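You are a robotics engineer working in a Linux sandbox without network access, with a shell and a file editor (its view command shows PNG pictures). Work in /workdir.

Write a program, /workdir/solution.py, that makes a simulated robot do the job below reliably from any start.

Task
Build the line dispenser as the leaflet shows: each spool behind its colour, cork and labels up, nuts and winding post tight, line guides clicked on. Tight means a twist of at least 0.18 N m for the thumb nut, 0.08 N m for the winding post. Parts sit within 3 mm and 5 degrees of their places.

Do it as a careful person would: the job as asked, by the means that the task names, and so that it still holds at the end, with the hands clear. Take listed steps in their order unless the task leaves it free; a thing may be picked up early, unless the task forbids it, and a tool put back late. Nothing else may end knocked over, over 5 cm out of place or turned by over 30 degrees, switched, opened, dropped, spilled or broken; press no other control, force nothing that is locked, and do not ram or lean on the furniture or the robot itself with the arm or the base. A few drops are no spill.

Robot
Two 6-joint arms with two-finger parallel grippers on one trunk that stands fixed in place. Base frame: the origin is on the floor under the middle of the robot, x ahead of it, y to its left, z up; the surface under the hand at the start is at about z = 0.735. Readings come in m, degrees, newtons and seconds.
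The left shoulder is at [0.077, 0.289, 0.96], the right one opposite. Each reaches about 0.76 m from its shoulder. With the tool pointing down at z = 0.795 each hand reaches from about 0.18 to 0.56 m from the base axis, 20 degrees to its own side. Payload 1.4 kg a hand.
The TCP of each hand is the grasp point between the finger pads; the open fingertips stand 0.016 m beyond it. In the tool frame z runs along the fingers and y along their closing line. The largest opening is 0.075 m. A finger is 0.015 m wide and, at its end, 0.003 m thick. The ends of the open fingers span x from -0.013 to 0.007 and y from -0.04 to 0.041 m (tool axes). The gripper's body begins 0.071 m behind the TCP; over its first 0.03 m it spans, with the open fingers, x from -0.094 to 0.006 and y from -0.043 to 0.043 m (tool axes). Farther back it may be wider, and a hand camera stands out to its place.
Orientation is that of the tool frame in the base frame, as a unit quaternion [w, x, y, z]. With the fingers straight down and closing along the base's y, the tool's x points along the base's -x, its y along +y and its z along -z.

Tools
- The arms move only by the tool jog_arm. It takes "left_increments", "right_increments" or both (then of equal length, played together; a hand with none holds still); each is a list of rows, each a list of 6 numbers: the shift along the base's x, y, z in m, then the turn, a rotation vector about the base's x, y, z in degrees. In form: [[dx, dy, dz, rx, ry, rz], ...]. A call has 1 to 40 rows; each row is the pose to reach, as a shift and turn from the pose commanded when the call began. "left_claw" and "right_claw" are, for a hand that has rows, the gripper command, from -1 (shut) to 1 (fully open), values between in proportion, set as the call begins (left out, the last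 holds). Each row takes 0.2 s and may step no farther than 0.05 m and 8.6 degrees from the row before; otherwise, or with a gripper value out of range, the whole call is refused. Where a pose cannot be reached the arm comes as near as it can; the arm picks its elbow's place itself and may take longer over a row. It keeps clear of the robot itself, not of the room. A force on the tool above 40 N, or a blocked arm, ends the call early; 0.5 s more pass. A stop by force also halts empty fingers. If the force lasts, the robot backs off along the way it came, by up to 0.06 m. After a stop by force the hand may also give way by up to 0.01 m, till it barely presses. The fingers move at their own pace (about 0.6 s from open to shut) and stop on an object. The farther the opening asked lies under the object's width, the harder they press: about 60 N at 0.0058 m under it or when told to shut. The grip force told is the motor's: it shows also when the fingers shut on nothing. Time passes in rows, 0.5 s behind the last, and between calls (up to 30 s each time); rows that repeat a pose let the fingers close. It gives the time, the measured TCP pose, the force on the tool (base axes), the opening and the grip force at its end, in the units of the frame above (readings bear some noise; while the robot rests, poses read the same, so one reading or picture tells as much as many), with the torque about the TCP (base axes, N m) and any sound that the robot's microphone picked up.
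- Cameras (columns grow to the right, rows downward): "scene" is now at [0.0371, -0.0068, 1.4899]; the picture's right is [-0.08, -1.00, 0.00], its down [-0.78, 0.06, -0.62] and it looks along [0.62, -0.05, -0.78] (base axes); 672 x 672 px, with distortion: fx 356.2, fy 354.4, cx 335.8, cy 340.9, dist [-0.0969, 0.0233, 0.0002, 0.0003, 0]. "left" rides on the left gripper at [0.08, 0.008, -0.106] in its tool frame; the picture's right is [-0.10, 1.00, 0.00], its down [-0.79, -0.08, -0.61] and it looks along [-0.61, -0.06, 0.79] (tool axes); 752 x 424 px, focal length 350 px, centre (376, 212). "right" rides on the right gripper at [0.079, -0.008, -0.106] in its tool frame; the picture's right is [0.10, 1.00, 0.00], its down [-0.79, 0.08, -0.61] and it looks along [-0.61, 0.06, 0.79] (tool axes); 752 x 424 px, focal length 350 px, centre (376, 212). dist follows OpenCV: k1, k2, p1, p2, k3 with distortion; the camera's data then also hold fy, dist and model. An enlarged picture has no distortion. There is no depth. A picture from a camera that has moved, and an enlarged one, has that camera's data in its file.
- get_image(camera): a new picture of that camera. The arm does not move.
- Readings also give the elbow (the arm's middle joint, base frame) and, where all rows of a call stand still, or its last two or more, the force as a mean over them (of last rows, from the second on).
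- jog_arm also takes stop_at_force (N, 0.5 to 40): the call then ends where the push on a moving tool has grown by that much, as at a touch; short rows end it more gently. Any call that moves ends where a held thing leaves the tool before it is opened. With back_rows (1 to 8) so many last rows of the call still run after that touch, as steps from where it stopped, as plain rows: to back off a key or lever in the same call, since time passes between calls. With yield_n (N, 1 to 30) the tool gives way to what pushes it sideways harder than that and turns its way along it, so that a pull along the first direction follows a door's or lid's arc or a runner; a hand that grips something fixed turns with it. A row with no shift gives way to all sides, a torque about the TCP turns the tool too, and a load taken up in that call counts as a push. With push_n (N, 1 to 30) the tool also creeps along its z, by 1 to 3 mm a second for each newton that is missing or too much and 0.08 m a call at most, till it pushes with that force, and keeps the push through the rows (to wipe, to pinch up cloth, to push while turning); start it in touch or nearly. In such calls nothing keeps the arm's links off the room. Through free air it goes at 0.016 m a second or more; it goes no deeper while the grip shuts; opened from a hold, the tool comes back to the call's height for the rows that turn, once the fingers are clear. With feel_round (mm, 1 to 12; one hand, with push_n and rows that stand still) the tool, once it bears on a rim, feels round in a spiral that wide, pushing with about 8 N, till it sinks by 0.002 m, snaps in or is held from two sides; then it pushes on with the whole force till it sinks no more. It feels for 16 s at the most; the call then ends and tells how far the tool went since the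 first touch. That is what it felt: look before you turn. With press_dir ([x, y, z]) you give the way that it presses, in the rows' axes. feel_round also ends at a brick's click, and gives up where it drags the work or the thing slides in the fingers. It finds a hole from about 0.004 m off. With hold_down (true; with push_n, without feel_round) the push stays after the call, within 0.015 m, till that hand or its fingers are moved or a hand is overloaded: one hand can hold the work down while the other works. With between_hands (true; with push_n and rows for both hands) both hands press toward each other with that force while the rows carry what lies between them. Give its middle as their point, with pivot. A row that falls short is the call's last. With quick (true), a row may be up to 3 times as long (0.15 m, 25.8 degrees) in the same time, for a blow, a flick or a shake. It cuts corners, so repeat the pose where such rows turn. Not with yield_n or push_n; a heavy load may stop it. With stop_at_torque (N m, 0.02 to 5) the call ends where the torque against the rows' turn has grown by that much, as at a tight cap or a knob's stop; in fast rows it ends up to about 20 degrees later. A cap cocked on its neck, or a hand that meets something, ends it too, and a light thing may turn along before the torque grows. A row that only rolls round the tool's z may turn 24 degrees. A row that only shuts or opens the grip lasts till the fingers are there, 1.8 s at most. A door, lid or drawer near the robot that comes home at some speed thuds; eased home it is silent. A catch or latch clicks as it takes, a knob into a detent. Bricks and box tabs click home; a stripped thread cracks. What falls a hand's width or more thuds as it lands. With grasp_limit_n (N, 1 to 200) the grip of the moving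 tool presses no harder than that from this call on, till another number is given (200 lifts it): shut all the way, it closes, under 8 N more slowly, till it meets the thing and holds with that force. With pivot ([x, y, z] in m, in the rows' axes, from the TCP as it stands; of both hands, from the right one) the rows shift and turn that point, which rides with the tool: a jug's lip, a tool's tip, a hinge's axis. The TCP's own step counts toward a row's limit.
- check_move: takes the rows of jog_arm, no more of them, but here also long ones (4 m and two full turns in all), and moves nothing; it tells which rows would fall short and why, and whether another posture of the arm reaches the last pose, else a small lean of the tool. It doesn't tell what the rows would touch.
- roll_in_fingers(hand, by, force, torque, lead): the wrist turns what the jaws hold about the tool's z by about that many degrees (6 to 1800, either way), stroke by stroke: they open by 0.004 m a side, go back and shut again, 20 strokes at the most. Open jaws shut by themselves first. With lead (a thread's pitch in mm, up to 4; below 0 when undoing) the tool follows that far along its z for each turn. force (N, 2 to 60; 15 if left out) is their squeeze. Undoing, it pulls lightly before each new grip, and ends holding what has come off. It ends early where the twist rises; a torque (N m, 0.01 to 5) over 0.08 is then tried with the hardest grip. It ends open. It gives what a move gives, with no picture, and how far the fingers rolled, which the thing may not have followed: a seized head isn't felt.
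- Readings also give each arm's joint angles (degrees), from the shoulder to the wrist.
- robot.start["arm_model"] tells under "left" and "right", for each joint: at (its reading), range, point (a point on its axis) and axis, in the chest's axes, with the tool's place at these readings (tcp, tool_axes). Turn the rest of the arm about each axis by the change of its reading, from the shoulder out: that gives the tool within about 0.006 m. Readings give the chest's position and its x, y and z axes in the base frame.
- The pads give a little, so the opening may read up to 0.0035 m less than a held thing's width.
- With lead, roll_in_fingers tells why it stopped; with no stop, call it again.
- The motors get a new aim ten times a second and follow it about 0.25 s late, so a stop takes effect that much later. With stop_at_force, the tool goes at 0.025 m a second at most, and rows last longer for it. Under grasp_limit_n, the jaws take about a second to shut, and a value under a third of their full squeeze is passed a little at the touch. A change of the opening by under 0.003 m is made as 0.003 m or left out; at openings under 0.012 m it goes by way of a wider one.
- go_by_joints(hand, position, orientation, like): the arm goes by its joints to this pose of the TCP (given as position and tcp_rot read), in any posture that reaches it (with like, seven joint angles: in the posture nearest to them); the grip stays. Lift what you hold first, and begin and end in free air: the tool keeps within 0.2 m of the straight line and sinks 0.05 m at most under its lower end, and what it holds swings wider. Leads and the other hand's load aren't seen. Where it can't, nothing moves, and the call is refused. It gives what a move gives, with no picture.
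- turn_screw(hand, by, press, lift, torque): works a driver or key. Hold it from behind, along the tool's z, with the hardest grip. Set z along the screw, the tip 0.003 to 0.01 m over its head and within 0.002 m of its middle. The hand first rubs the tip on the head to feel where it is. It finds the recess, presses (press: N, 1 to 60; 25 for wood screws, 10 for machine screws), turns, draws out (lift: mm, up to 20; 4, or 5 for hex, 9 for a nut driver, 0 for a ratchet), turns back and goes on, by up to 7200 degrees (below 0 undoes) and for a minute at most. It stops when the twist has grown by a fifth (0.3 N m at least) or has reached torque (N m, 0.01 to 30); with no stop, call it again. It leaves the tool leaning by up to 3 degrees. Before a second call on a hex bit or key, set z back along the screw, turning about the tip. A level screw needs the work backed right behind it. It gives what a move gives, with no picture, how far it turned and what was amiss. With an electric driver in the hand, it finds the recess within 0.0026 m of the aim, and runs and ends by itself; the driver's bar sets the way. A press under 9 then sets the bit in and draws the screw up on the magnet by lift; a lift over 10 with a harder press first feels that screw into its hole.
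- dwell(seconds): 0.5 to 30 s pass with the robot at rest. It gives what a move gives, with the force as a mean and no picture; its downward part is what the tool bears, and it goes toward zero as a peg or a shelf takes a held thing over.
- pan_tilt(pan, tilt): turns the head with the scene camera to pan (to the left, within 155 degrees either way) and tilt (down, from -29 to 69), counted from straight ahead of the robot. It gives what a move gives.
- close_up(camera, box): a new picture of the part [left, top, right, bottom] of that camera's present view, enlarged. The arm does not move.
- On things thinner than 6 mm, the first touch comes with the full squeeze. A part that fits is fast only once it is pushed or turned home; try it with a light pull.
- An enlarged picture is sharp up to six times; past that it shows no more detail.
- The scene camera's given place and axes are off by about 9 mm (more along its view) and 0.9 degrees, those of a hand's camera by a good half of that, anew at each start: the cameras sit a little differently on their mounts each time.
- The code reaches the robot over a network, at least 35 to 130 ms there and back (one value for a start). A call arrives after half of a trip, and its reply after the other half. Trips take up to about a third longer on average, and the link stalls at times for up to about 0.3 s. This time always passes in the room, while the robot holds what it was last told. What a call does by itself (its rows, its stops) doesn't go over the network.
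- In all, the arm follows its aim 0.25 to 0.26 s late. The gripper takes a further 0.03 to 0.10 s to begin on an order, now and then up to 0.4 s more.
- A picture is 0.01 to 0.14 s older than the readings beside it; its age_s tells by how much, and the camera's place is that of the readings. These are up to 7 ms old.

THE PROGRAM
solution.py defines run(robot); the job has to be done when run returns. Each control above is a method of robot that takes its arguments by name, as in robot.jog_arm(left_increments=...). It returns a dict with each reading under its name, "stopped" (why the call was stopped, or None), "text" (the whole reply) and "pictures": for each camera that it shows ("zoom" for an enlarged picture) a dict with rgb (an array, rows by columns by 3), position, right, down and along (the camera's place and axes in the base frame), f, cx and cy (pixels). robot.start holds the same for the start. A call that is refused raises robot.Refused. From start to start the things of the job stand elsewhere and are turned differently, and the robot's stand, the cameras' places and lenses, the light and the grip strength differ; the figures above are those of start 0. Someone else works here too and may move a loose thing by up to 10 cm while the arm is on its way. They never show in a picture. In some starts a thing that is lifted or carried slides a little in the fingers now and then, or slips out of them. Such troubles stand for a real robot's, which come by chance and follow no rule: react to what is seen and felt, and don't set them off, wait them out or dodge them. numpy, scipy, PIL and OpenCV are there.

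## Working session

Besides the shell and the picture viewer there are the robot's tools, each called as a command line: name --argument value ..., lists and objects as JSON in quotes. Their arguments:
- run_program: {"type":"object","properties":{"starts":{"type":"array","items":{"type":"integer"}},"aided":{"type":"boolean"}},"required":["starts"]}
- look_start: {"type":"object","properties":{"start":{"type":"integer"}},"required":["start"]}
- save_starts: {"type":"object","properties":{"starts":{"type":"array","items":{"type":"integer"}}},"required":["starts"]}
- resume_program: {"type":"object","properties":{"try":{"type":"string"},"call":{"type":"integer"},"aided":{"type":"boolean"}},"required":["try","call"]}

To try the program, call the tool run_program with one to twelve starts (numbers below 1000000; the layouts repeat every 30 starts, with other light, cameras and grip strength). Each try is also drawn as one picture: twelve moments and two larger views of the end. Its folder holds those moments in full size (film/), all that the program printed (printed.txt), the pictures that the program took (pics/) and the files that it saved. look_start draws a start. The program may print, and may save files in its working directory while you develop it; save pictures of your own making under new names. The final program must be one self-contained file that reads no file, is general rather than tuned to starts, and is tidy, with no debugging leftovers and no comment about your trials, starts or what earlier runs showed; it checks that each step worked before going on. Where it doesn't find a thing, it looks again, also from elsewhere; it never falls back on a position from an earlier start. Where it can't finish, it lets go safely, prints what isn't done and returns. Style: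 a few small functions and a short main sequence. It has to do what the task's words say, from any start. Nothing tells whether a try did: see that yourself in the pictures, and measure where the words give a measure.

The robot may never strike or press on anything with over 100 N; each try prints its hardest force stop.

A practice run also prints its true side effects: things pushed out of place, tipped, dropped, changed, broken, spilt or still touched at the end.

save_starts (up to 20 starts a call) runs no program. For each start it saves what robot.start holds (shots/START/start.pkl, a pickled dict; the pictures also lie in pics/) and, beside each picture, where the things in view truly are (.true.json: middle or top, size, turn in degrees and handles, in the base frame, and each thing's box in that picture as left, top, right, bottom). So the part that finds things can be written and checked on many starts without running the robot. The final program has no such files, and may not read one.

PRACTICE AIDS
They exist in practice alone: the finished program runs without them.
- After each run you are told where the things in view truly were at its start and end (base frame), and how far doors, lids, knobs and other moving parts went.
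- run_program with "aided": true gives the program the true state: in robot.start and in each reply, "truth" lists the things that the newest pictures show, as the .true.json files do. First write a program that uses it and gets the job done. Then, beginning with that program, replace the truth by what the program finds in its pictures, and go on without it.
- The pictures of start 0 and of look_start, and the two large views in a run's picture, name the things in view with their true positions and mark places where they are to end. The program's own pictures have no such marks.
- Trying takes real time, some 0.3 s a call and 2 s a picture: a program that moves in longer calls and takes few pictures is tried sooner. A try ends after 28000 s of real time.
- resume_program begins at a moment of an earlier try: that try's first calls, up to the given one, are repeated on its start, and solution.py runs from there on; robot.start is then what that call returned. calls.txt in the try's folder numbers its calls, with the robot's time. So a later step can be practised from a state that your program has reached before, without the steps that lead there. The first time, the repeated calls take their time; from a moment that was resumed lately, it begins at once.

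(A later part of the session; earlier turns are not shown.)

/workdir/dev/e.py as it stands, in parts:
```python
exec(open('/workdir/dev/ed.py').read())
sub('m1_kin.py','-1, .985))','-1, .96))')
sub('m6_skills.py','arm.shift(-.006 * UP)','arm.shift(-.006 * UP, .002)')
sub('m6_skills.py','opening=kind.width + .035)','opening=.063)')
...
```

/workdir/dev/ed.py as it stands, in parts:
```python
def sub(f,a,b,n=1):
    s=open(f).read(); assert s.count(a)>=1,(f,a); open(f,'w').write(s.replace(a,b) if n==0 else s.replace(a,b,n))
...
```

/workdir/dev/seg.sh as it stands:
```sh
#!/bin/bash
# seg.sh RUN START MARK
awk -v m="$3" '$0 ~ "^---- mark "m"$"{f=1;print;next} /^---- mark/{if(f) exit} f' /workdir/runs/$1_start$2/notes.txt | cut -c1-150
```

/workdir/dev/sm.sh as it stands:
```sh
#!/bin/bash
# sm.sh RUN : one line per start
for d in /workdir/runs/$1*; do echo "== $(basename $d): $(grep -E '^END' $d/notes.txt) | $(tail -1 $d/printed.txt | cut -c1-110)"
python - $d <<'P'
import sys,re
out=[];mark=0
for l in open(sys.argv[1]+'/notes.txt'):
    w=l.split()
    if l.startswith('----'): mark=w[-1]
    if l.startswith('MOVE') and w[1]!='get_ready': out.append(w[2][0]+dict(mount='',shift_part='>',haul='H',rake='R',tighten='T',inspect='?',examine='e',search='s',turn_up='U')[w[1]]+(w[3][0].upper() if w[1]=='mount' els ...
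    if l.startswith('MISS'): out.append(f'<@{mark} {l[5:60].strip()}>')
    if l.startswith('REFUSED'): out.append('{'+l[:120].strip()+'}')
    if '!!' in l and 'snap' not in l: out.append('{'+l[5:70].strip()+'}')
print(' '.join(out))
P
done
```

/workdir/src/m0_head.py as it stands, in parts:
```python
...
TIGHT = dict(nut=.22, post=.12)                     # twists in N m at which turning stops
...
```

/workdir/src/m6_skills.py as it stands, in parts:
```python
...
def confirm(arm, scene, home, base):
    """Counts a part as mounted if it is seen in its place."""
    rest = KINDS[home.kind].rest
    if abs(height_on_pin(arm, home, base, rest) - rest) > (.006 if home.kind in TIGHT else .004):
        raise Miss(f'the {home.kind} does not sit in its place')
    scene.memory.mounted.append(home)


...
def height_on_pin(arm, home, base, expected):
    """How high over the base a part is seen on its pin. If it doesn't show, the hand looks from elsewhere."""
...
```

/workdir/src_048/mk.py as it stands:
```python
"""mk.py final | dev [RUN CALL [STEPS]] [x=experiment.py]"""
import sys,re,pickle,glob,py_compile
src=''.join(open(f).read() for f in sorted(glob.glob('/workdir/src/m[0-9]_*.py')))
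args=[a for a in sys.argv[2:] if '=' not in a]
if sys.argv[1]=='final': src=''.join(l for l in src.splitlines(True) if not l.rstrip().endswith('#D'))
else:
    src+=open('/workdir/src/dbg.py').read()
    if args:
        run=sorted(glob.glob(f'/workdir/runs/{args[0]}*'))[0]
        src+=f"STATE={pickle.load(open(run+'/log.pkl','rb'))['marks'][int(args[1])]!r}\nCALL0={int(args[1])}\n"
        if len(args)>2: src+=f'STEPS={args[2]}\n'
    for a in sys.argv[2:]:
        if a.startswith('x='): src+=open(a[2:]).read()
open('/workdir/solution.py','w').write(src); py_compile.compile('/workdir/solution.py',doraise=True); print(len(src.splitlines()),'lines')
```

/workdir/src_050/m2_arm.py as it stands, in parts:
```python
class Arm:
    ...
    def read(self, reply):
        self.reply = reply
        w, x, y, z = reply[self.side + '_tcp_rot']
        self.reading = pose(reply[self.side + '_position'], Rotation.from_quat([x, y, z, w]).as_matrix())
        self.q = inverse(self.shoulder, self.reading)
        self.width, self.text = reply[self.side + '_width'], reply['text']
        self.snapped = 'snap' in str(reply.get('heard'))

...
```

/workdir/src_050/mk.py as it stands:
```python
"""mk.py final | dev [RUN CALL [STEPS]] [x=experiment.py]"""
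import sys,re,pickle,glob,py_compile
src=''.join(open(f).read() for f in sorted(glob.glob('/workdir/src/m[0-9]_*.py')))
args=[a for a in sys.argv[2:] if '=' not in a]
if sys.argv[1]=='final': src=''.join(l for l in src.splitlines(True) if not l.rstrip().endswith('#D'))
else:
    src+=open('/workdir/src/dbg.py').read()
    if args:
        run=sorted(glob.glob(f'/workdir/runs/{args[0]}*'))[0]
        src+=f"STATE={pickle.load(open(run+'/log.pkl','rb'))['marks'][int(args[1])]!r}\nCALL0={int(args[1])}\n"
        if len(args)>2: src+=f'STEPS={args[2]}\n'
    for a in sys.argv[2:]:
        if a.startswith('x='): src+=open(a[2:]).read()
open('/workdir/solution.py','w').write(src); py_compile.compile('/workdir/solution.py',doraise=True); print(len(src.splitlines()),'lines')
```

run_program --starts '[453,454,455,456,457,458,459,460,461,462,463,464]'

```text
start 453: the program ran to its end; ended at 2102 s after 1154 calls; force stops 0; side effects: none; picture: runs/054_start453/film.png
truly, at the start (base frame, m): dispenser base middle [0.46, 0.026, 0.769], turned -114.0 degrees; brake disc middle [0.252, 0.252, 0.74], turned 2.0 degrees; suture spool middle [0.538, 0.291, 0.749], turned -95.0 degrees; brake disc middle [0.66, 0.205, 0.74], turned -21.0 degrees; suture spool middle [0.619, 0.28, 0.749], turned -95.0 degrees; brake disc middle [0.618, 0.067, 0.74], turned 47.0 degrees; suture spool middle [0.447, 0.253, 0.749], turned -56.0 degrees; thumb nut middle [0.492, -0.294, 0.747], turned 11.0 degrees; line guide middle [0.404, -0.311, 0.755], turned -71.0 degrees; thumb nut middle [0.506, -0.363, 0.747], turned 11.0 degrees; line guide middle [0.414, -0.362, 0.755], turned -91.0 degrees; thumb nut middle [0.519, -0.432, 0.747], turned 11.0 degrees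; line guide middle [0.424, -0.413, 0.755], turned -74.0 degrees; winding post middle [0.438, -0.462, 0.77], turned 11.0 degrees; fittings tray middle [0.457, -0.377, 0.74], turned -79.0 degrees
truly, at the end (base frame, m): dispenser base middle [0.336, 0.02, 0.769], turned -81.0 degrees; suture spool middle [0.349, 0.116, 0.771], turned -85.0 degrees; suture spool middle [0.362, 0.037, 0.771], turned -112.0 degrees; suture spool middle [0.374, -0.042, 0.771], turned -93.0 degrees; thumb nut middle [0.349, 0.115, 0.793], turned 65.0 degrees; line guide middle [0.298, 0.107, 0.763], turned -80.0 degrees; thumb nut middle [0.362, 0.036, 0.793], turned 88.0 degrees; line guide middle [0.31, 0.028, 0.763], turned -81.0 degrees; thumb nut middle [0.374, -0.043, 0.793], turned -17.0 degrees; line guide middle [0.323, -0.051, 0.763], turned 100.0 degrees; winding post middle [0.319, -0.104, 0.778], turned 72.0 degrees; fittings tray middle [0.457, -0.377, 0.74], turned -79.0 degrees
The line dispenser is built.

start 454: the program ran to its end; ended at 1844 s after 1044 calls; force stops 0; side effects: none; picture: runs/054_start454/film.png
truly, at the start (base frame, m): dispenser base middle [0.419, -0.213, 0.769], turned 168.0 degrees; brake disc middle [0.575, -0.007, 0.74], turned 76.0 degrees; suture spool middle [0.441, 0.031, 0.749], turned -108.0 degrees; brake disc middle [0.662, -0.21, 0.74], turned 61.0 degrees; suture spool middle [0.545, 0.103, 0.749], turned -102.0 degrees; brake disc middle [0.611, 0.223, 0.74], turned -91.0 degrees; suture spool middle [0.43, 0.124, 0.749], turned -51.0 degrees; thumb nut middle [0.478, -0.375, 0.747], turned 5.0 degrees; line guide middle [0.389, -0.383, 0.755], turned -77.0 degrees; thumb nut middle [0.485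, -0.444, 0.747], turned 5.0 degrees; line guide middle [0.394, -0.435, 0.755], turned -97.0 degrees; thumb nut middle [0.491, -0.514, 0.747], turned 5.0 degrees; line guide middle [0.398, -0.486, 0.755], turned -80.0 degrees; winding post middle [0.408, -0.537, 0.77], turned 5.0 degrees; fittings tray middle [0.436, -0.454, 0.74], turned -85.0 degrees
truly, at the end (base frame, m): dispenser base middle [0.39, -0.225, 0.769], turned 157.0 degrees; brake disc middle [0.39, -0.256, 0.752], turned 82.0 degrees; suture spool middle [0.465, -0.286, 0.771], turned -148.0 degrees; suture spool middle [0.39, -0.256, 0.771], turned 139.0 degrees; brake disc middle [0.465, -0.286, 0.752], turned 93.0 degrees; suture spool middle [0.317, -0.225, 0.771], turned -170.0 degrees; thumb nut middle [0.465, -0.286, 0.793], turned 5.0 degrees; line guide middle [0.485, -0.238, 0.763], turned -22.0 degrees; thumb nut middle [0.391, -0.255, 0.793], turned 18.0 degrees; line guide middle [0.411, -0.207, 0.763], turned -23.0 degrees; thumb nut middle [0.317, -0.224, 0.793], turned 1.0 degrees; line guide middle [0.337, -0.176, 0.763], turned -23.0 degrees; winding post middle [0.294, -0.145, 0.778], turned 85.0 degrees; fittings tray middle [0.433, -0.463, 0.74], turned -86.0 degrees
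The line dispenser is built.

start 455: the program ran to its end; ended at 2003 s after 1125 calls; force stops 0; side effects: none; picture: runs/054_start455/film.png
truly, at the start (base frame, m): dispenser base middle [0.496, 0.098, 0.769], turned -8.0 degrees; brake disc middle [0.685, 0.177, 0.74], turned 51.0 degrees; suture spool middle [0.593, 0.314, 0.749], turned -95.0 degrees; brake disc middle [0.715, 0.035, 0.74], turned -137.0 degrees; suture spool middle [0.783, 0.314, 0.749], turned -57.0 degrees; brake disc middle [0.512, -0.09, 0.74], turned 43.0 degrees; suture spool middle [0.453, 0.234, 0.749], turned -75.0 degrees; thumb nut middle [0.575, -0.242, 0.747], turned 28.0 degrees; line guide middle [0.495, -0.285, 0.755], turned -54.0 degrees; thumb nut middle [0.608, -0.304, 0.747], turned 28.0 degrees; line guide middle [0.52, -0.331, 0.755], turned -74.0 degrees; thumb nut middle [0.641, -0.366, 0.747], turned 28.0 degrees; line guide middle [0.545, -0.376, 0.755], turned -57.0 degrees; winding post middle [0.573, -0.419, 0.77], turned 28.0 degrees; fittings tray middle [0.566, -0.332, 0.74], turned -62.0 degrees
truly, at the end (base frame, m): dispenser base middle [0.352, -0.042, 0.769], turned -59.0 degrees; suture spool middle [0.328, 0.052, 0.771], turned -122.0 degrees; suture spool middle [0.37, -0.017, 0.771], turned -84.0 degrees; suture spool middle [0.41, -0.086, 0.771], turned -56.0 degrees; thumb nut middle [0.328, 0.052, 0.793], turned 99.0 degrees; line guide middle [0.283, 0.025, 0.763], turned 121.0 degrees; thumb nut middle [0.369, -0.017, 0.793], turned 56.0 degrees; line guide middle [0.325, -0.044, 0.763], turned -59.0 degrees; thumb nut middle [0.411, -0.086, 0.793], turned 54.0 degrees; line guide middle [0.366, -0.112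, 0.763], turned -60.0 degrees; winding post middle [0.383, -0.163, 0.778], turned 71.0 degrees
The line dispenser is built.

start 456: the program ran to its end; ended at 1638 s after 943 calls; force stops 0; side effects: none; picture: runs/054_start456/film.png
truly, at the start (base frame, m): dispenser base middle [0.324, -0.022, 0.769], turned -15.0 degrees; brake disc middle [0.589, 0.014, 0.74], turned 147.0 degrees; suture spool middle [0.4, 0.219, 0.749], turned -126.0 degrees; brake disc middle [0.721, 0.393, 0.74], turned 161.0 degrees; suture spool middle [0.593, 0.226, 0.749], turned -124.0 degrees; brake disc middle [0.575, 0.326, 0.74], turned -15.0 degrees; suture spool middle [0.5, 0.285, 0.749], turned -31.0 degrees; thumb nut middle [0.496, -0.279, 0.747], turned -30.0 degrees; line guide middle [0.418, -0.234, 0.755], turned -112.0 degrees; thumb nut middle [0.461, -0.34, 0.747], turned -30.0 degrees; line guide middle [0.392, -0.279, 0.755], turned -132.0 degrees; thumb nut middle [0.426, -0.4, 0.747], turned -30.0 degrees; line guide middle [0.366, -0.324, 0.755], turned -115.0 degrees; winding post middle [0.345, -0.37, 0.77], turned -30.0 degrees; fittings tray middle [0.415, -0.319, 0.74], turned -120.0 degrees
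truly, at the end (base frame, m): dispenser base middle [0.34, -0.016, 0.769], turned -70.0 degrees; brake disc middle [0.362, 0.004, 0.752], turned 113.0 degrees; suture spool middle [0.333, 0.08, 0.771], turned -158.0 degrees; suture spool middle [0.362, 0.005, 0.771], turned -163.0 degrees; suture spool middle [0.389, -0.07, 0.771], turned -172.0 degrees; thumb nut middle [0.39, -0.07, 0.793], turned -18.0 degrees; line guide middle [0.285, 0.062, 0.763], turned -70.0 degrees; thumb nut middle [0.334, 0.08, 0.793], turned -84.0 degrees; line guide middle [0.313, -0.013, 0.763], turned -70.0 degrees; thumb nut middle [0.362, 0.005, 0.793], turned 11.0 degrees; line guide middle [0.341, -0.088, 0.763], turned 111.0 degrees; winding post middle [0.348, -0.141, 0.778], turned 15.0 degrees; fittings tray middle [0.415, -0.319, 0.74], turned -120.0 degrees
The line dispenser is built.

start 457: the program ran to its end; ended at 1816 s after 1076 calls; force stops 0; side effects: none; picture: runs/054_start457/film.png
truly, at the start (base frame, m): dispenser base middle [0.496, 0.103, 0.769], turned -13.0 degrees; brake disc middle [0.48, 0.446, 0.74], turned -84.0 degrees; suture spool middle [0.54, 0.312, 0.749], turned -136.0 degrees; brake disc middle [0.583, 0.401, 0.74], turned -81.0 degrees; suture spool middle [0.661, 0.31, 0.749], turned -75.0 degrees; brake disc middle [0.766, 0.32, 0.74], turned 57.0 degrees; suture spool middle [0.395, 0.333, 0.749], turned -80.0 degrees; thumb nut middle [0.615, -0.197, 0.747], turned -35.0 degrees; line guide middle [0.541, -0.146, 0.755], turned -117.0 degrees; thumb nut middle [0.575, -0.254, 0.747], turned -35.0 degrees; line guide middle [0.511, -0.188, 0.755], turned -137.0 degrees; thumb nut middle [0.535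, -0.312, 0.747], turned -35.0 degrees; line guide middle [0.481, -0.231, 0.755], turned -120.0 degrees; winding post middle [0.456, -0.276, 0.77], turned -35.0 degrees; fittings tray middle [0.531, -0.23, 0.74], turned -125.0 degrees
truly, at the end (base frame, m): dispenser base middle [0.37, 0.006, 0.769], turned -79.0 degrees; suture spool middle [0.38, 0.102, 0.771], turned 176.0 degrees; suture spool middle [0.395, 0.023, 0.771], turned -131.0 degrees; suture spool middle [0.412, -0.055, 0.771], turned 56.0 degrees; thumb nut middle [0.411, -0.055, 0.793], turned -23.0 degrees; line guide middle [0.36, -0.066, 0.763], turned -79.0 degrees; thumb nut middle [0.396, 0.023, 0.793], turned -8.0 degrees; line guide middle [0.329, 0.091, 0.763], turned -78.0 degrees; thumb nut middle [0.38, 0.102, 0.793], turned 25.0 degrees; line guide middle [0.345, 0.013, 0.763], turned -79.0 degrees; winding post middle [0.359, -0.119, 0.778], turned -2.0 degrees
The line dispenser is built.

start 458: the program ran to its end; ended at 1834 s after 1086 calls; force stops 0; side effects: none; picture: runs/054_start458/film.png
truly, at the start (base frame, m): dispenser base middle [0.432, 0.21, 0.769], turned 177.0 degrees; brake disc middle [0.604, 0.089, 0.74], turned -38.0 degrees; suture spool middle [0.547, 0.394, 0.749], turned -105.0 degrees; brake disc middle [0.639, 0.279, 0.74], turned -108.0 degrees; suture spool middle [0.743, 0.362, 0.749], turned -72.0 degrees; brake disc middle [0.339, 0.443, 0.74], turned -89.0 degrees; suture spool middle [0.455, 0.449, 0.749], turned -48.0 degrees; thumb nut middle [0.508, -0.057, 0.747], turned 24.0 degrees; line guide middle [0.425, -0.093, 0.755], turned -58.0 degrees; thumb nut middle [0.536, -0.121, 0.747], turned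 24.0 degrees; line guide middle [0.446, -0.141, 0.755], turned -78.0 degrees; thumb nut middle [0.564, -0.185, 0.747], turned 24.0 degrees; line guide middle [0.467, -0.188, 0.755], turned -61.0 degrees; winding post middle [0.492, -0.233, 0.77], turned 24.0 degrees; fittings tray middle [0.492, -0.145, 0.74], turned -66.0 degrees
truly, at the end (base frame, m): dispenser base middle [0.349, 0.149, 0.769], turned 100.0 degrees; suture spool middle [0.339, 0.054, 0.771], turned -66.0 degrees; suture spool middle [0.324, 0.132, 0.771], turned -150.0 degrees; suture spool middle [0.309, 0.211, 0.771], turned -67.0 degrees; thumb nut middle [0.339, 0.053, 0.793], turned -52.0 degrees; line guide middle [0.39, 0.063, 0.763], turned -79.0 degrees; thumb nut middle [0.309, 0.21, 0.793], turned -57.0 degrees; line guide middle [0.375, 0.141, 0.763], turned 100.0 degrees; thumb nut middle [0.324, 0.132, 0.793], turned 53.0 degrees; line guide middle [0.361, 0.22, 0.763], turned -80.0 degrees; winding post middle [0.363, 0.273, 0.778], turned 103.0 degrees; tissue box middle [0.207, -0.885, 0.886], turned 176.0 degrees
The line dispenser is built.

start 459: the program ran to its end; ended at 1681 s after 937 calls; force stops 0; side effects: none; picture: runs/054_start459/film.png
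truly, at the start (base frame, m): dispenser base middle [0.497, 0.045, 0.769], turned -88.0 degrees; brake disc middle [0.627, -0.074, 0.74], turned -98.0 degrees; suture spool middle [0.54, 0.329, 0.749], turned -106.0 degrees; brake disc middle [0.547, 0.414, 0.74], turned 177.0 degrees; suture spool middle [0.583, 0.241, 0.749], turned -64.0 degrees; brake disc middle [0.665, 0.056, 0.74], turned -173.0 degrees; suture spool middle [0.41, 0.252, 0.749], turned -52.0 degrees; thumb nut middle [0.496, -0.213, 0.747], turned 3.0 degrees; line guide middle [0.406, -0.217, 0.755], turned -79.0 degrees; thumb nut middle [0.499, -0.283, 0.747], turned 3.0 degrees; line guide middle [0.408, -0.269, 0.755], turned -99.0 degrees; thumb nut middle [0.502, -0.353, 0.747], turned 3.0 degrees; line guide middle [0.411, -0.321, 0.755], turned -82.0 degrees; winding post middle [0.418, -0.372, 0.77], turned 3.0 degrees; fittings tray middle [0.449, -0.29, 0.74], turned -87.0 degrees
truly, at the end (base frame, m): dispenser base middle [0.379, 0.004, 0.769], turned -71.0 degrees; suture spool middle [0.375, 0.101, 0.771], turned -144.0 degrees; suture spool middle [0.402, 0.025, 0.771], turned -99.0 degrees; suture spool middle [0.428, -0.051, 0.771], turned 180.0 degrees; thumb nut middle [0.375, 0.1, 0.793], turned 65.0 degrees; line guide middle [0.326, 0.083, 0.763], turned -71.0 degrees; thumb nut middle [0.402, 0.024, 0.793], turned -39.0 degrees; line guide middle [0.353, 0.007, 0.763], turned -70.0 degrees; thumb nut middle [0.428, -0.051, 0.793], turned 26.0 degrees; line guide middle [0.379, -0.068, 0.763], turned 109.0 degrees; winding post middle [0.384, -0.121, 0.778], turned 47.0 degrees; fittings tray middle [0.449, -0.29, 0.74], turned -87.0 degrees
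The line dispenser is built.

start 460: the program ran to its end; ended at 1775 s after 981 calls; force stops 0; side effects: none; picture: runs/054_start460/film.png
truly, at the start (base frame, m): dispenser base middle [0.502, 0.041, 0.769], turned -91.0 degrees; brake disc middle [0.677, 0.084, 0.74], turned 143.0 degrees; suture spool middle [0.538, 0.314, 0.749], turned -120.0 degrees; brake disc middle [0.383, -0.097, 0.74], turned 151.0 degrees; suture spool middle [0.763, 0.255, 0.749], turned -74.0 degrees; brake disc middle [0.584, 0.43, 0.74], turned 167.0 degrees; suture spool middle [0.372, 0.337, 0.749], turned -54.0 degrees; thumb nut middle [0.629, -0.258, 0.747], turned -24.0 degrees; line guide middle [0.547, -0.221, 0.755], turned -106.0 degrees; thumb nut middle [0.601, -0.322, 0.747], turned -24.0 degrees; line guide middle [0.526, -0.269, 0.755], turned -126.0 degrees; thumb nut middle [0.572, -0.386, 0.747], turned -24.0 degrees; line guide middle [0.505, -0.316, 0.755], turned -109.0 degrees; winding post middle [0.489, -0.365, 0.77], turned -24.0 degrees; fittings tray middle [0.553, -0.306, 0.74], turned -114.0 degrees
truly, at the end (base frame, m): dispenser base middle [0.357, -0.015, 0.769], turned -76.0 degrees; suture spool middle [0.361, 0.081, 0.771], turned -136.0 degrees; suture spool middle [0.381, 0.004, 0.771], turned -131.0 degrees; suture spool middle [0.4, -0.074, 0.771], turned 162.0 degrees; thumb nut middle [0.401, -0.075, 0.793], turned -14.0 degrees; line guide middle [0.311, 0.068, 0.763], turned -76.0 degrees; thumb nut middle [0.381, 0.003, 0.793], turned 23.0 degrees; line guide middle [0.33, -0.01, 0.763], turned -76.0 degrees; thumb nut middle [0.361, 0.081, 0.793], turned -131.0 degrees; line guide middle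 [0.35, -0.087, 0.763], turned -76.0 degrees; winding post middle [0.351, -0.141, 0.778], turned 18.0 degrees
The line dispenser is built.

start 461: the program ran to its end; ended at 1966 s after 1134 calls; force stops 0; side effects: none; picture: runs/054_start461/film.png
truly, at the start (base frame, m): dispenser base middle [0.587, 0.024, 0.769], turned -110.0 degrees; brake disc middle [0.373, -0.081, 0.74], turned -170.0 degrees; suture spool middle [0.593, 0.235, 0.749], turned -124.0 degrees; brake disc middle [0.438, 0.064, 0.74], turned 86.0 degrees; suture spool middle [0.659, 0.323, 0.749], turned -113.0 degrees; suture spool middle [0.484, 0.287, 0.749], turned -24.0 degrees; thumb nut middle [0.555, -0.297, 0.747], turned 4.0 degrees; line guide middle [0.466, -0.304, 0.755], turned -78.0 degrees; thumb nut middle [0.56, -0.367, 0.747], turned 4.0 degrees; line guide middle [0.469, -0.356, 0.755], turned -98.0 degrees; thumb nut middle [0.565, -0.437, 0.747], turned 4.0 degrees; line guide middle [0.473, -0.408, 0.755], turned -81.0 degrees; winding post middle [0.482, -0.458, 0.77], turned 4.0 degrees; fittings tray middle [0.511, -0.376, 0.74], turned -86.0 degrees
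truly, at the end (base frame, m): dispenser base middle [0.342, -0.034, 0.769], turned -66.0 degrees; suture spool middle [0.33, 0.062, 0.771], turned -180.0 degrees; brake disc middle [0.363, -0.011, 0.752], turned 54.0 degrees; suture spool middle [0.362, -0.011, 0.771], turned -156.0 degrees; suture spool middle [0.395, -0.084, 0.771], turned -160.0 degrees; thumb nut middle [0.33, 0.062, 0.793], turned 15.0 degrees; line guide middle [0.282, 0.041, 0.763], turned -66.0 degrees; thumb nut middle [0.362, -0.011, 0.793], turned -32.0 degrees; line guide middle [0.315, -0.032, 0.763], turned -66.0 degrees; thumb nut middle [0.395, -0.084, 0.793], turned -61.0 degrees; line guide middle [0.348, -0.105, 0.763], turned -66.0 degrees; winding post middle [0.358, -0.158, 0.778], turned 50.0 degrees; fittings tray middle [0.511, -0.376, 0.74], turned -86.0 degrees
The line dispenser is built.

start 462: the program ran to its end; ended at 1960 s after 1132 calls; force stops 0; side effects: none; picture: runs/054_start462/film.png
truly, at the start (base frame, m): dispenser base middle [0.373, 0.159, 0.769], turned -160.0 degrees; brake disc middle [0.636, 0.351, 0.74], turned 10.0 degrees; suture spool middle [0.475, 0.421, 0.749], turned -128.0 degrees; brake disc middle [0.586, 0.262, 0.74], turned 119.0 degrees; suture spool middle [0.636, 0.488, 0.749], turned -114.0 degrees; brake disc middle [0.711, 0.539, 0.74], turned -72.0 degrees; suture spool middle [0.435, 0.563, 0.749], turned -44.0 degrees; thumb nut middle [0.589, -0.096, 0.747], turned -21.0 degrees; line guide middle [0.505, -0.063, 0.755], turned -103.0 degrees; thumb nut middle [0.564, -0.161, 0.747], turned -21.0 degrees; line guide middle [0.486, -0.112, 0.755], turned -123.0 degrees; thumb nut middle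 [0.538, -0.226, 0.747], turned -21.0 degrees; line guide middle [0.468, -0.16, 0.755], turned -106.0 degrees; winding post middle [0.454, -0.21, 0.77], turned -21.0 degrees; fittings tray middle [0.515, -0.148, 0.74], turned -111.0 degrees
truly, at the end (base frame, m): dispenser base middle [0.398, 0.086, 0.769], turned -127.0 degrees; suture spool middle [0.476, 0.142, 0.771], turned 137.0 degrees; brake disc middle [0.476, 0.141, 0.752], turned -6.0 degrees; suture spool middle [0.428, 0.078, 0.771], turned 158.0 degrees; suture spool middle [0.38, 0.014, 0.771], turned -160.0 degrees; thumb nut middle [0.379, 0.015, 0.793], turned -9.0 degrees; line guide middle [0.434, 0.173, 0.763], turned 53.0 degrees; thumb nut middle [0.428, 0.078, 0.793], turned 164.0 degrees; line guide middle [0.386, 0.11, 0.763], turned 53.0 degrees; thumb nut middle [0.476, 0.142, 0.793], turned -19.0 degrees; line guide middle [0.338, 0.046, 0.763], turned 52.0 degrees; winding post middle [0.297, 0.012, 0.778], turned 62.0 degrees; fittings tray middle [0.515, -0.148, 0.74], turned -111.0 degrees; tissue box middle [0.207, -0.785, 0.886], turned 176.0 degrees
The line dispenser is built.

start 463: the program ran to its end; ended at 1910 s after 1075 calls; force stops 0; side effects: none; picture: runs/054_start463/film.png
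truly, at the start (base frame, m): dispenser base middle [0.394, -0.179, 0.769], turned -174.0 degrees; brake disc middle [0.629, -0.106, 0.74], turned -113.0 degrees; suture spool middle [0.546, 0.152, 0.749], turned -110.0 degrees; brake disc middle [0.625, 0.192, 0.74], turned -111.0 degrees; suture spool middle [0.658, 0.032, 0.749], turned -99.0 degrees; brake disc middle [0.611, -0.264, 0.74], turned -104.0 degrees; suture spool middle [0.417, 0.019, 0.749], turned -32.0 degrees; thumb nut middle [0.57, -0.495, 0.747], turned -34.0 degrees; line guide middle [0.495, -0.445, 0.755], turned -116.0 degrees; thumb nut middle [0.531, -0.554, 0.747], turned -34.0 degrees; line guide middle [0.466, -0.489, 0.755], turned -136.0 degrees; thumb nut middle [0.492, -0.612, 0.747], turned -34.0 degrees; line guide middle [0.437, -0.532, 0.755], turned -119.0 degrees; winding post middle [0.413, -0.577, 0.77], turned -34.0 degrees; fittings tray middle [0.486, -0.53, 0.74], turned -124.0 degrees
truly, at the end (base frame, m): dispenser base middle [0.368, -0.008, 0.769], turned -99.0 degrees; suture spool middle [0.41, 0.079, 0.771], turned 146.0 degrees; suture spool middle [0.397, 0.0, 0.771], turned -116.0 degrees; suture spool middle [0.385, -0.08, 0.771], turned -135.0 degrees; thumb nut middle [0.385, -0.08, 0.793], turned 11.0 degrees; line guide middle [0.359, 0.086, 0.763], turned -99.0 degrees; thumb nut middle [0.41, 0.078, 0.793], turned 48.0 degrees; line guide middle [0.346, 0.007, 0.763], turned -99.0 degrees; thumb nut middle [0.398, -0.001, 0.793], turned 47.0 degrees; line guide middle [0.334, -0.072, 0.763], turned -99.0 degrees; winding post middle [0.314, -0.121, 0.778], turned 51.0 degrees; fittings tray middle [0.486, -0.53, 0.74], turned -124.0 degrees
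The line dispenser is built.

start 464: the program ran to its end; ended at 1689 s after 1002 calls; force stops 0; side effects: none; picture: runs/054_start464/film.png
truly, at the start (base frame, m): dispenser base middle [0.43, 0.138, 0.769], turned 9.0 degrees; brake disc middle [0.563, 0.319, 0.74], turned 69.0 degrees; suture spool middle [0.473, 0.38, 0.749], turned -177.0 degrees; brake disc middle [0.646, 0.195, 0.74], turned 82.0 degrees; brake disc middle [0.416, 0.284, 0.74], turned 96.0 degrees; suture spool middle [0.529, 0.519, 0.749], turned -38.0 degrees; thumb nut middle [0.591, -0.064, 0.747], turned -12.0 degrees; line guide middle [0.503, -0.045, 0.755], turned -94.0 degrees; thumb nut middle [0.577, -0.132, 0.747], turned -12.0 degrees; line guide middle [0.492, -0.096, 0.755], turned -114.0 degrees; thumb nut middle [0.562, -0.201, 0.747], turned -12.0 degrees; line guide middle [0.481, -0.147, 0.755], turned -97.0 degrees; winding post middle [0.476, -0.198, 0.77], turned -12.0 degrees; fittings tray middle [0.527, -0.127, 0.74], turned -102.0 degrees
truly, at the end (base frame, m): dispenser base middle [0.349, 0.078, 0.769], turned 62.0 degrees; suture spool middle [0.281, 0.01, 0.771], turned 121.0 degrees; suture spool middle [0.318, 0.081, 0.771], turned -158.0 degrees; suture spool middle [0.356, 0.152, 0.771], turned -88.0 degrees; thumb nut middle [0.356, 0.151, 0.793], turned 4.0 degrees; line guide middle [0.402, 0.127, 0.763], turned 63.0 degrees; thumb nut middle [0.318, 0.081, 0.793], turned 6.0 degrees; line guide middle [0.326, -0.014, 0.763], turned -118.0 degrees; thumb nut middle [0.281, 0.01, 0.793], turned -76.0 degrees; line guide middle [0.364, 0.056, 0.763], turned -119.0 degrees; winding post middle [0.437, 0.167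, 0.778], turned 49.0 degrees; fittings tray middle [0.527, -0.127, 0.74], turned -102.0 degrees; tissue box middle [0.207, -0.785, 0.886], turned 176.0 degrees
The line dispenser is built.
```

```bash
cd /workdir; dev/sm.sh 054 | sed 's/{[0-9]* stopped in row 1 ([a-z]* hand): it sank and bears again, or is}/~/g'
```

```text
== 054_start453: END t=2101.6 call=1154 pics=276 | The line dispenser is built.
rHs rHs lD l>d lD l>d {181 stopped in row 11 (left hand): the held thing left the tool;} <@168 it has slipped out of the fingers> led lUd l>d led l>d led l>d led lUd led led lD lS {382 stopped in row 8 (left hand): the held thing left the tool; t} <@369 it has slipped out of the fingers> l?s les les lHs lS l>s lS lS rN lTn rN lTn rN rTn rG ~ rG rG {1052 stopped in row 1 (right hand): it sank and bears again, or i} rP rTp
== 054_start454: END t=1843.6 call=1044 pics=233 | The line dispenser is built.
rHs l>d l>d rD r>d rD r>d rD rS l>s <@270 the spool is not where it was> les l>s rS l>s rS rN rTn rN rTn rN rTn rG ~ rG rG rP rTp
== 054_start455: END t=2002.9 call=1125 pics=253 | The line dispenser is built.
r>d lHs lHs rD l>d lD lRd l>d rD l>s <@266 the spool is not where it was> les les l>s lS lRs l>s lS l>s rS rN lTn r>n rN rTn r>n rN rTn rG rG rG rP rTp
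== 054_start456: END t=1638.3 call=943 pics=209 | The line dispenser is built.
lHs rHs lD l>d lD l>d lD lS lS lS rN lTn lHs rN lTn rN rTn rG rG rG ~ rP rTp
== 054_start457: END t=1815.7 call=1076 pics=249 | The line dispenser is built.
lHs lHs lHs lD lD l>s lRd lRd lRd l>d lD <@258 the hand does not come to rest in its place> r?d led lD lS lS lS rN lTn rN lTn r>n rN rTn rG rG rG rP rTp
== 054_start458: END t=1834.1 call=1086 pics=229 | The line dispenser is built.
lHs rHs lHs lD l>d lD l>d lD lS lRs l>s lS ~ lS rN lTn rN lTn r>n lN ~ lTn rG ~ r>g lG r>g lG r>p lP lTp
== 054_start459: END t=1681.3 call=937 pics=203 | The line dispenser is built.
lHs lHs rHs lD r>d lD l>d lD lS lS lS rN lTn rN lTn rN rTn rG rG ~ rG rP rTp
== 054_start460: END t=1774.5 call=981 pics=217 | The line dispenser is built.
r>d lHs lHs rD lD l>d lD lS lRs l>s lS lS rN lTn rN lTn r>n rN rTn rG ~ rG ~ rG rP ~ rTp
== 054_start461: END t=1965.8 call=1134 pics=257 | The line dispenser is built.
r>d l>d lHs r>d lHs rHs rD lD l>s lRd l>d lD lS ~ l>s lS lS rN lTn rN rTn rN rTn rG <@884 the guide does not sit in its place> l?g reg rG <@946 the guide does not sit in its place> r?g rG rP rTp
== 054_start462: END t=1960.4 call=1132 pics=267 | The line dispenser is built.
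rHs lD l>d lD l>s lRd l>d lD lS lS lS r>n lN lTn rN {504 stopped in row 6 (right hand): the held thing left the tool;} <@488 it has slipped out of the fingers> l?n ren ren r>g ren lUn lUn len lN lTn r>n rN lTn lG rG rG rP lTp
== 054_start463: END t=1909.8 call=1075 pics=241 | The line dispenser is built.
l>s rHs lHs lHs r>d rD {171 stopped in row 6 (right hand): the held thing left the tool;} <@156 it has slipped out of the fingers> l?d red rD l>d lD r>d rD lS l>s lS lS rN lTn rN lTn r>n rN rTn rG ~ rG ~ rG rP rTp
== 054_start464: END t=1689.2 call=1002 pics=217 | The line dispenser is built.
rHs lHs lD lD l>d lD lS lRs l>s lS lS rN lTn rN lTn r>n lN lTn rG ~ rG r>g lG r>p lP lTp
```

```bash
cd /workdir; dev/seg.sh 054 461 884; dev/seg.sh 054 461 946 | tail -22; dev/seg.sh 054 457 258 | tail -22
```

```text
---- mark 884
SCENE -0.64 [342. -30.] -64.0 4 of 4 offset [14.95 -9.15 -0.  ] t=1537.8 call=887 pics=192
MOVE mount right guide  [ 466. -298.] 95 tilt 0 guide blue [-92.  -24.1] -180
guide score 0.85 126 moved [-0.03 -0.68 -3.29] [-0.5  -0.09  6.61]
guide score 0.75 114 moved [-1.87 -1.15  2.13] [-1.49  0.01  0.24]
  off [ 1.26  1.37 -2.67] [ 0.05  0.25 -0.17]
  creep [ 1.26  1.37 35.33]
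  creep [ 0.66 -1.03  0.12]
  creep [ 0.66 -1.03  0.12]
  creep [ 0.66 -1.03  0.12]
shut 0.0133 [ 1.51 -0.77 -0.02]
base 105 [330.28 -16.51] -67.18 lean [-1.38  4.36] sag -5.51
base 96 [327.93 -15.8 ] -67.09 lean [-1.49  4.46] sag -5.9
  off [2.78 0.31 1.2 ] [ 0.04 -0.15 -0.13]
base 94 [327.98 -15.81] -67.08 lean [-1.48  4.49] sag -5.86
  off [ 0.83 -0.38 -0.25] [ 0.09 -0.05 -0.14]
lined 
  press 3 h 4.95 xy [0.4 1.8]
  press 8 h 4.56 xy [-0.4  2.1]
  press 12 h 3.56 xy [-1.3   2.09]
  press 16 h 2.47 xy [-1.5   2.29]
  felt h 5.63 [ 1.3   0.52 -9.61] 25 False [0.6, 1.4, 2.5]
base 96 [327.64 -15.37] -67.09 lean [-1.54  4.49] sag -6.01
  off [ 1.95  0.21 -0.07] [ 0.31 -0.14  0.03]
base 88 [327.68 -16.06] -67.1 lean [-1.53  4.51] sag -5.96
  off [-1.11 -0.17 -0.41] [-0.37 -0.11  0.13]
lined 
  press 3 h 3.7 xy [-0.4  1.1]
  press 8 h 2.1 xy [-0.9   1.59]
  press 12 h 1.3 xy [-1.5   1.98]
  !! 920 heard: snap
  press 16 h -6.3 xy [-2.2   2.29]
base 111 [329.2  -16.61] -67.13 lean [-1.56  4.61] sag -6.09
guide score 0.73 127 moved [-1.22  1.03 -4.48] [-1.62 -0.54 -0.12]
sits [-1.43 -0.72 -4.48] 
MISS the guide does not sit in its place
base 123 [331.74 -17.06] -67.11 lean [-1.44  4.62] sag -4.56
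  off [1.5  1.92 0.58] [-0.12 -0.24  0.06]
base 124 [331.8  -16.93] -67.14 lean [-1.48  4.62] sag -4.89
  off [-0.36  0.27 -0.42] [-0.05  0.07  0.23]
lined 
  press 3 h 5.09 xy [-0.9  -0.68]
  press 8 h 4.09 xy [-1.6  -0.19]
  press 12 h 3.29 xy [-2.2  0. ]
  press 16 h 2.4 xy [-2.4  -0.19]
  felt h 5.59 [-0.09 -2.58 -9.5 ] 24 False [-0.7, 0.6, 3.1]
base 122 [331.87 -16.76] -67.1 lean [-1.49  4.62] sag -4.98
  off [ 0.45 -1.81 -0.78] [-0.18 -0.15 -0.28]
base 129 [331.82 -16.8 ] -67.09 lean [-1.48  4.62] sag -5.07
  off [ 0.1  -0.69  0.6 ] [0.11 0.09 0.12]
lined 
  press 3 h 3.42 xy [-0.2   1.09]
  !! 988 heard: snap
  press 8 h -4.38 xy [-1.7   2.09]
base 183 [332.66 -17.09] -67.16 lean [-1.51  4.66] sag -5.48
guide score 0.81 123 moved [-1.4   0.87 -4.72] [-1.65 -0.71 -0.29]
sits [-1.34 -0.95 -4.72] 
MISS the guide does not sit in its place
base 171 [363.03  -1.62] -75.29 lean [3.15 2.28] sag -6.85
disc score 0.63 97 moved [ 0.27 -1.36  1.42] [-0.75 -1.74  0.04]
  face disc 0.0382 1.0
held [-2.31  0.71 16.24] w 0.0374 
base 165 [364.68  -4.58] -75.13 lean [3.11 2.25] sag -6.86
  off [-3.2   4.31 -5.57] [ 0.2   0.13 -0.11]
base 161 [364.42  -4.44] -75.16 lean [3.06 2.19] sag -6.5
  off [-2.81  2.72 -0.16] [-0.22  0.   -0.18]
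base 167 [364.02  -4.38] -75.12 lean [3.05 2.13] sag -6.14
  off [-1.84  2.92 -4.84] [-0.11 -0.05 -0.12]
base 163 [364.04  -4.11] -75.12 lean [3.01 2.14] sag -6.67
  off [-4.48  4.62 -5.29] [0.49 0.31 0.2 ]
base 165 [363.6   -3.68] -75.14 lean [2.98 2.05] sag -6.55
  off [-3.31  3.13 -3.22] [0.08 0.31 0.07]
base 163 [363.61  -3.74] -75.13 lean [2.97 2.04] sag -6.43
  off [-3.64  4.95 -2.42] [ 0.47  0.35 -0.04]
base 156 [364.87  -4.77] -75.28 lean [2.99 2.05] sag -6.67
  off [-2.94  3.34  5.87] [-0.34 -0.46  0.18]
base 163 [363.21  -3.52] -75.17 lean [2.99 2.01] sag -6.43
  off [-2.68  3.4  -4.12] [-0.11  0.31  0.01]
down [493.72 382.45 730.02] 
MISS the hand does not come to rest in its place
```

```bash
cd /workdir/src; python - <<'E'
exec(open('/workdir/dev/ed.py').read())
sub('m6_skills.py',"""    if abs(height_on_pin(arm, home, base, rest) - rest) > (.006 if home.kind in TIGHT else .004):""","""    if not -.007 < height_on_pin(arm, home, base, rest) - rest < (.006 if home.kind in TIGHT else .004):""")
E
python mk.py dev
```

```text
1879 lines
```

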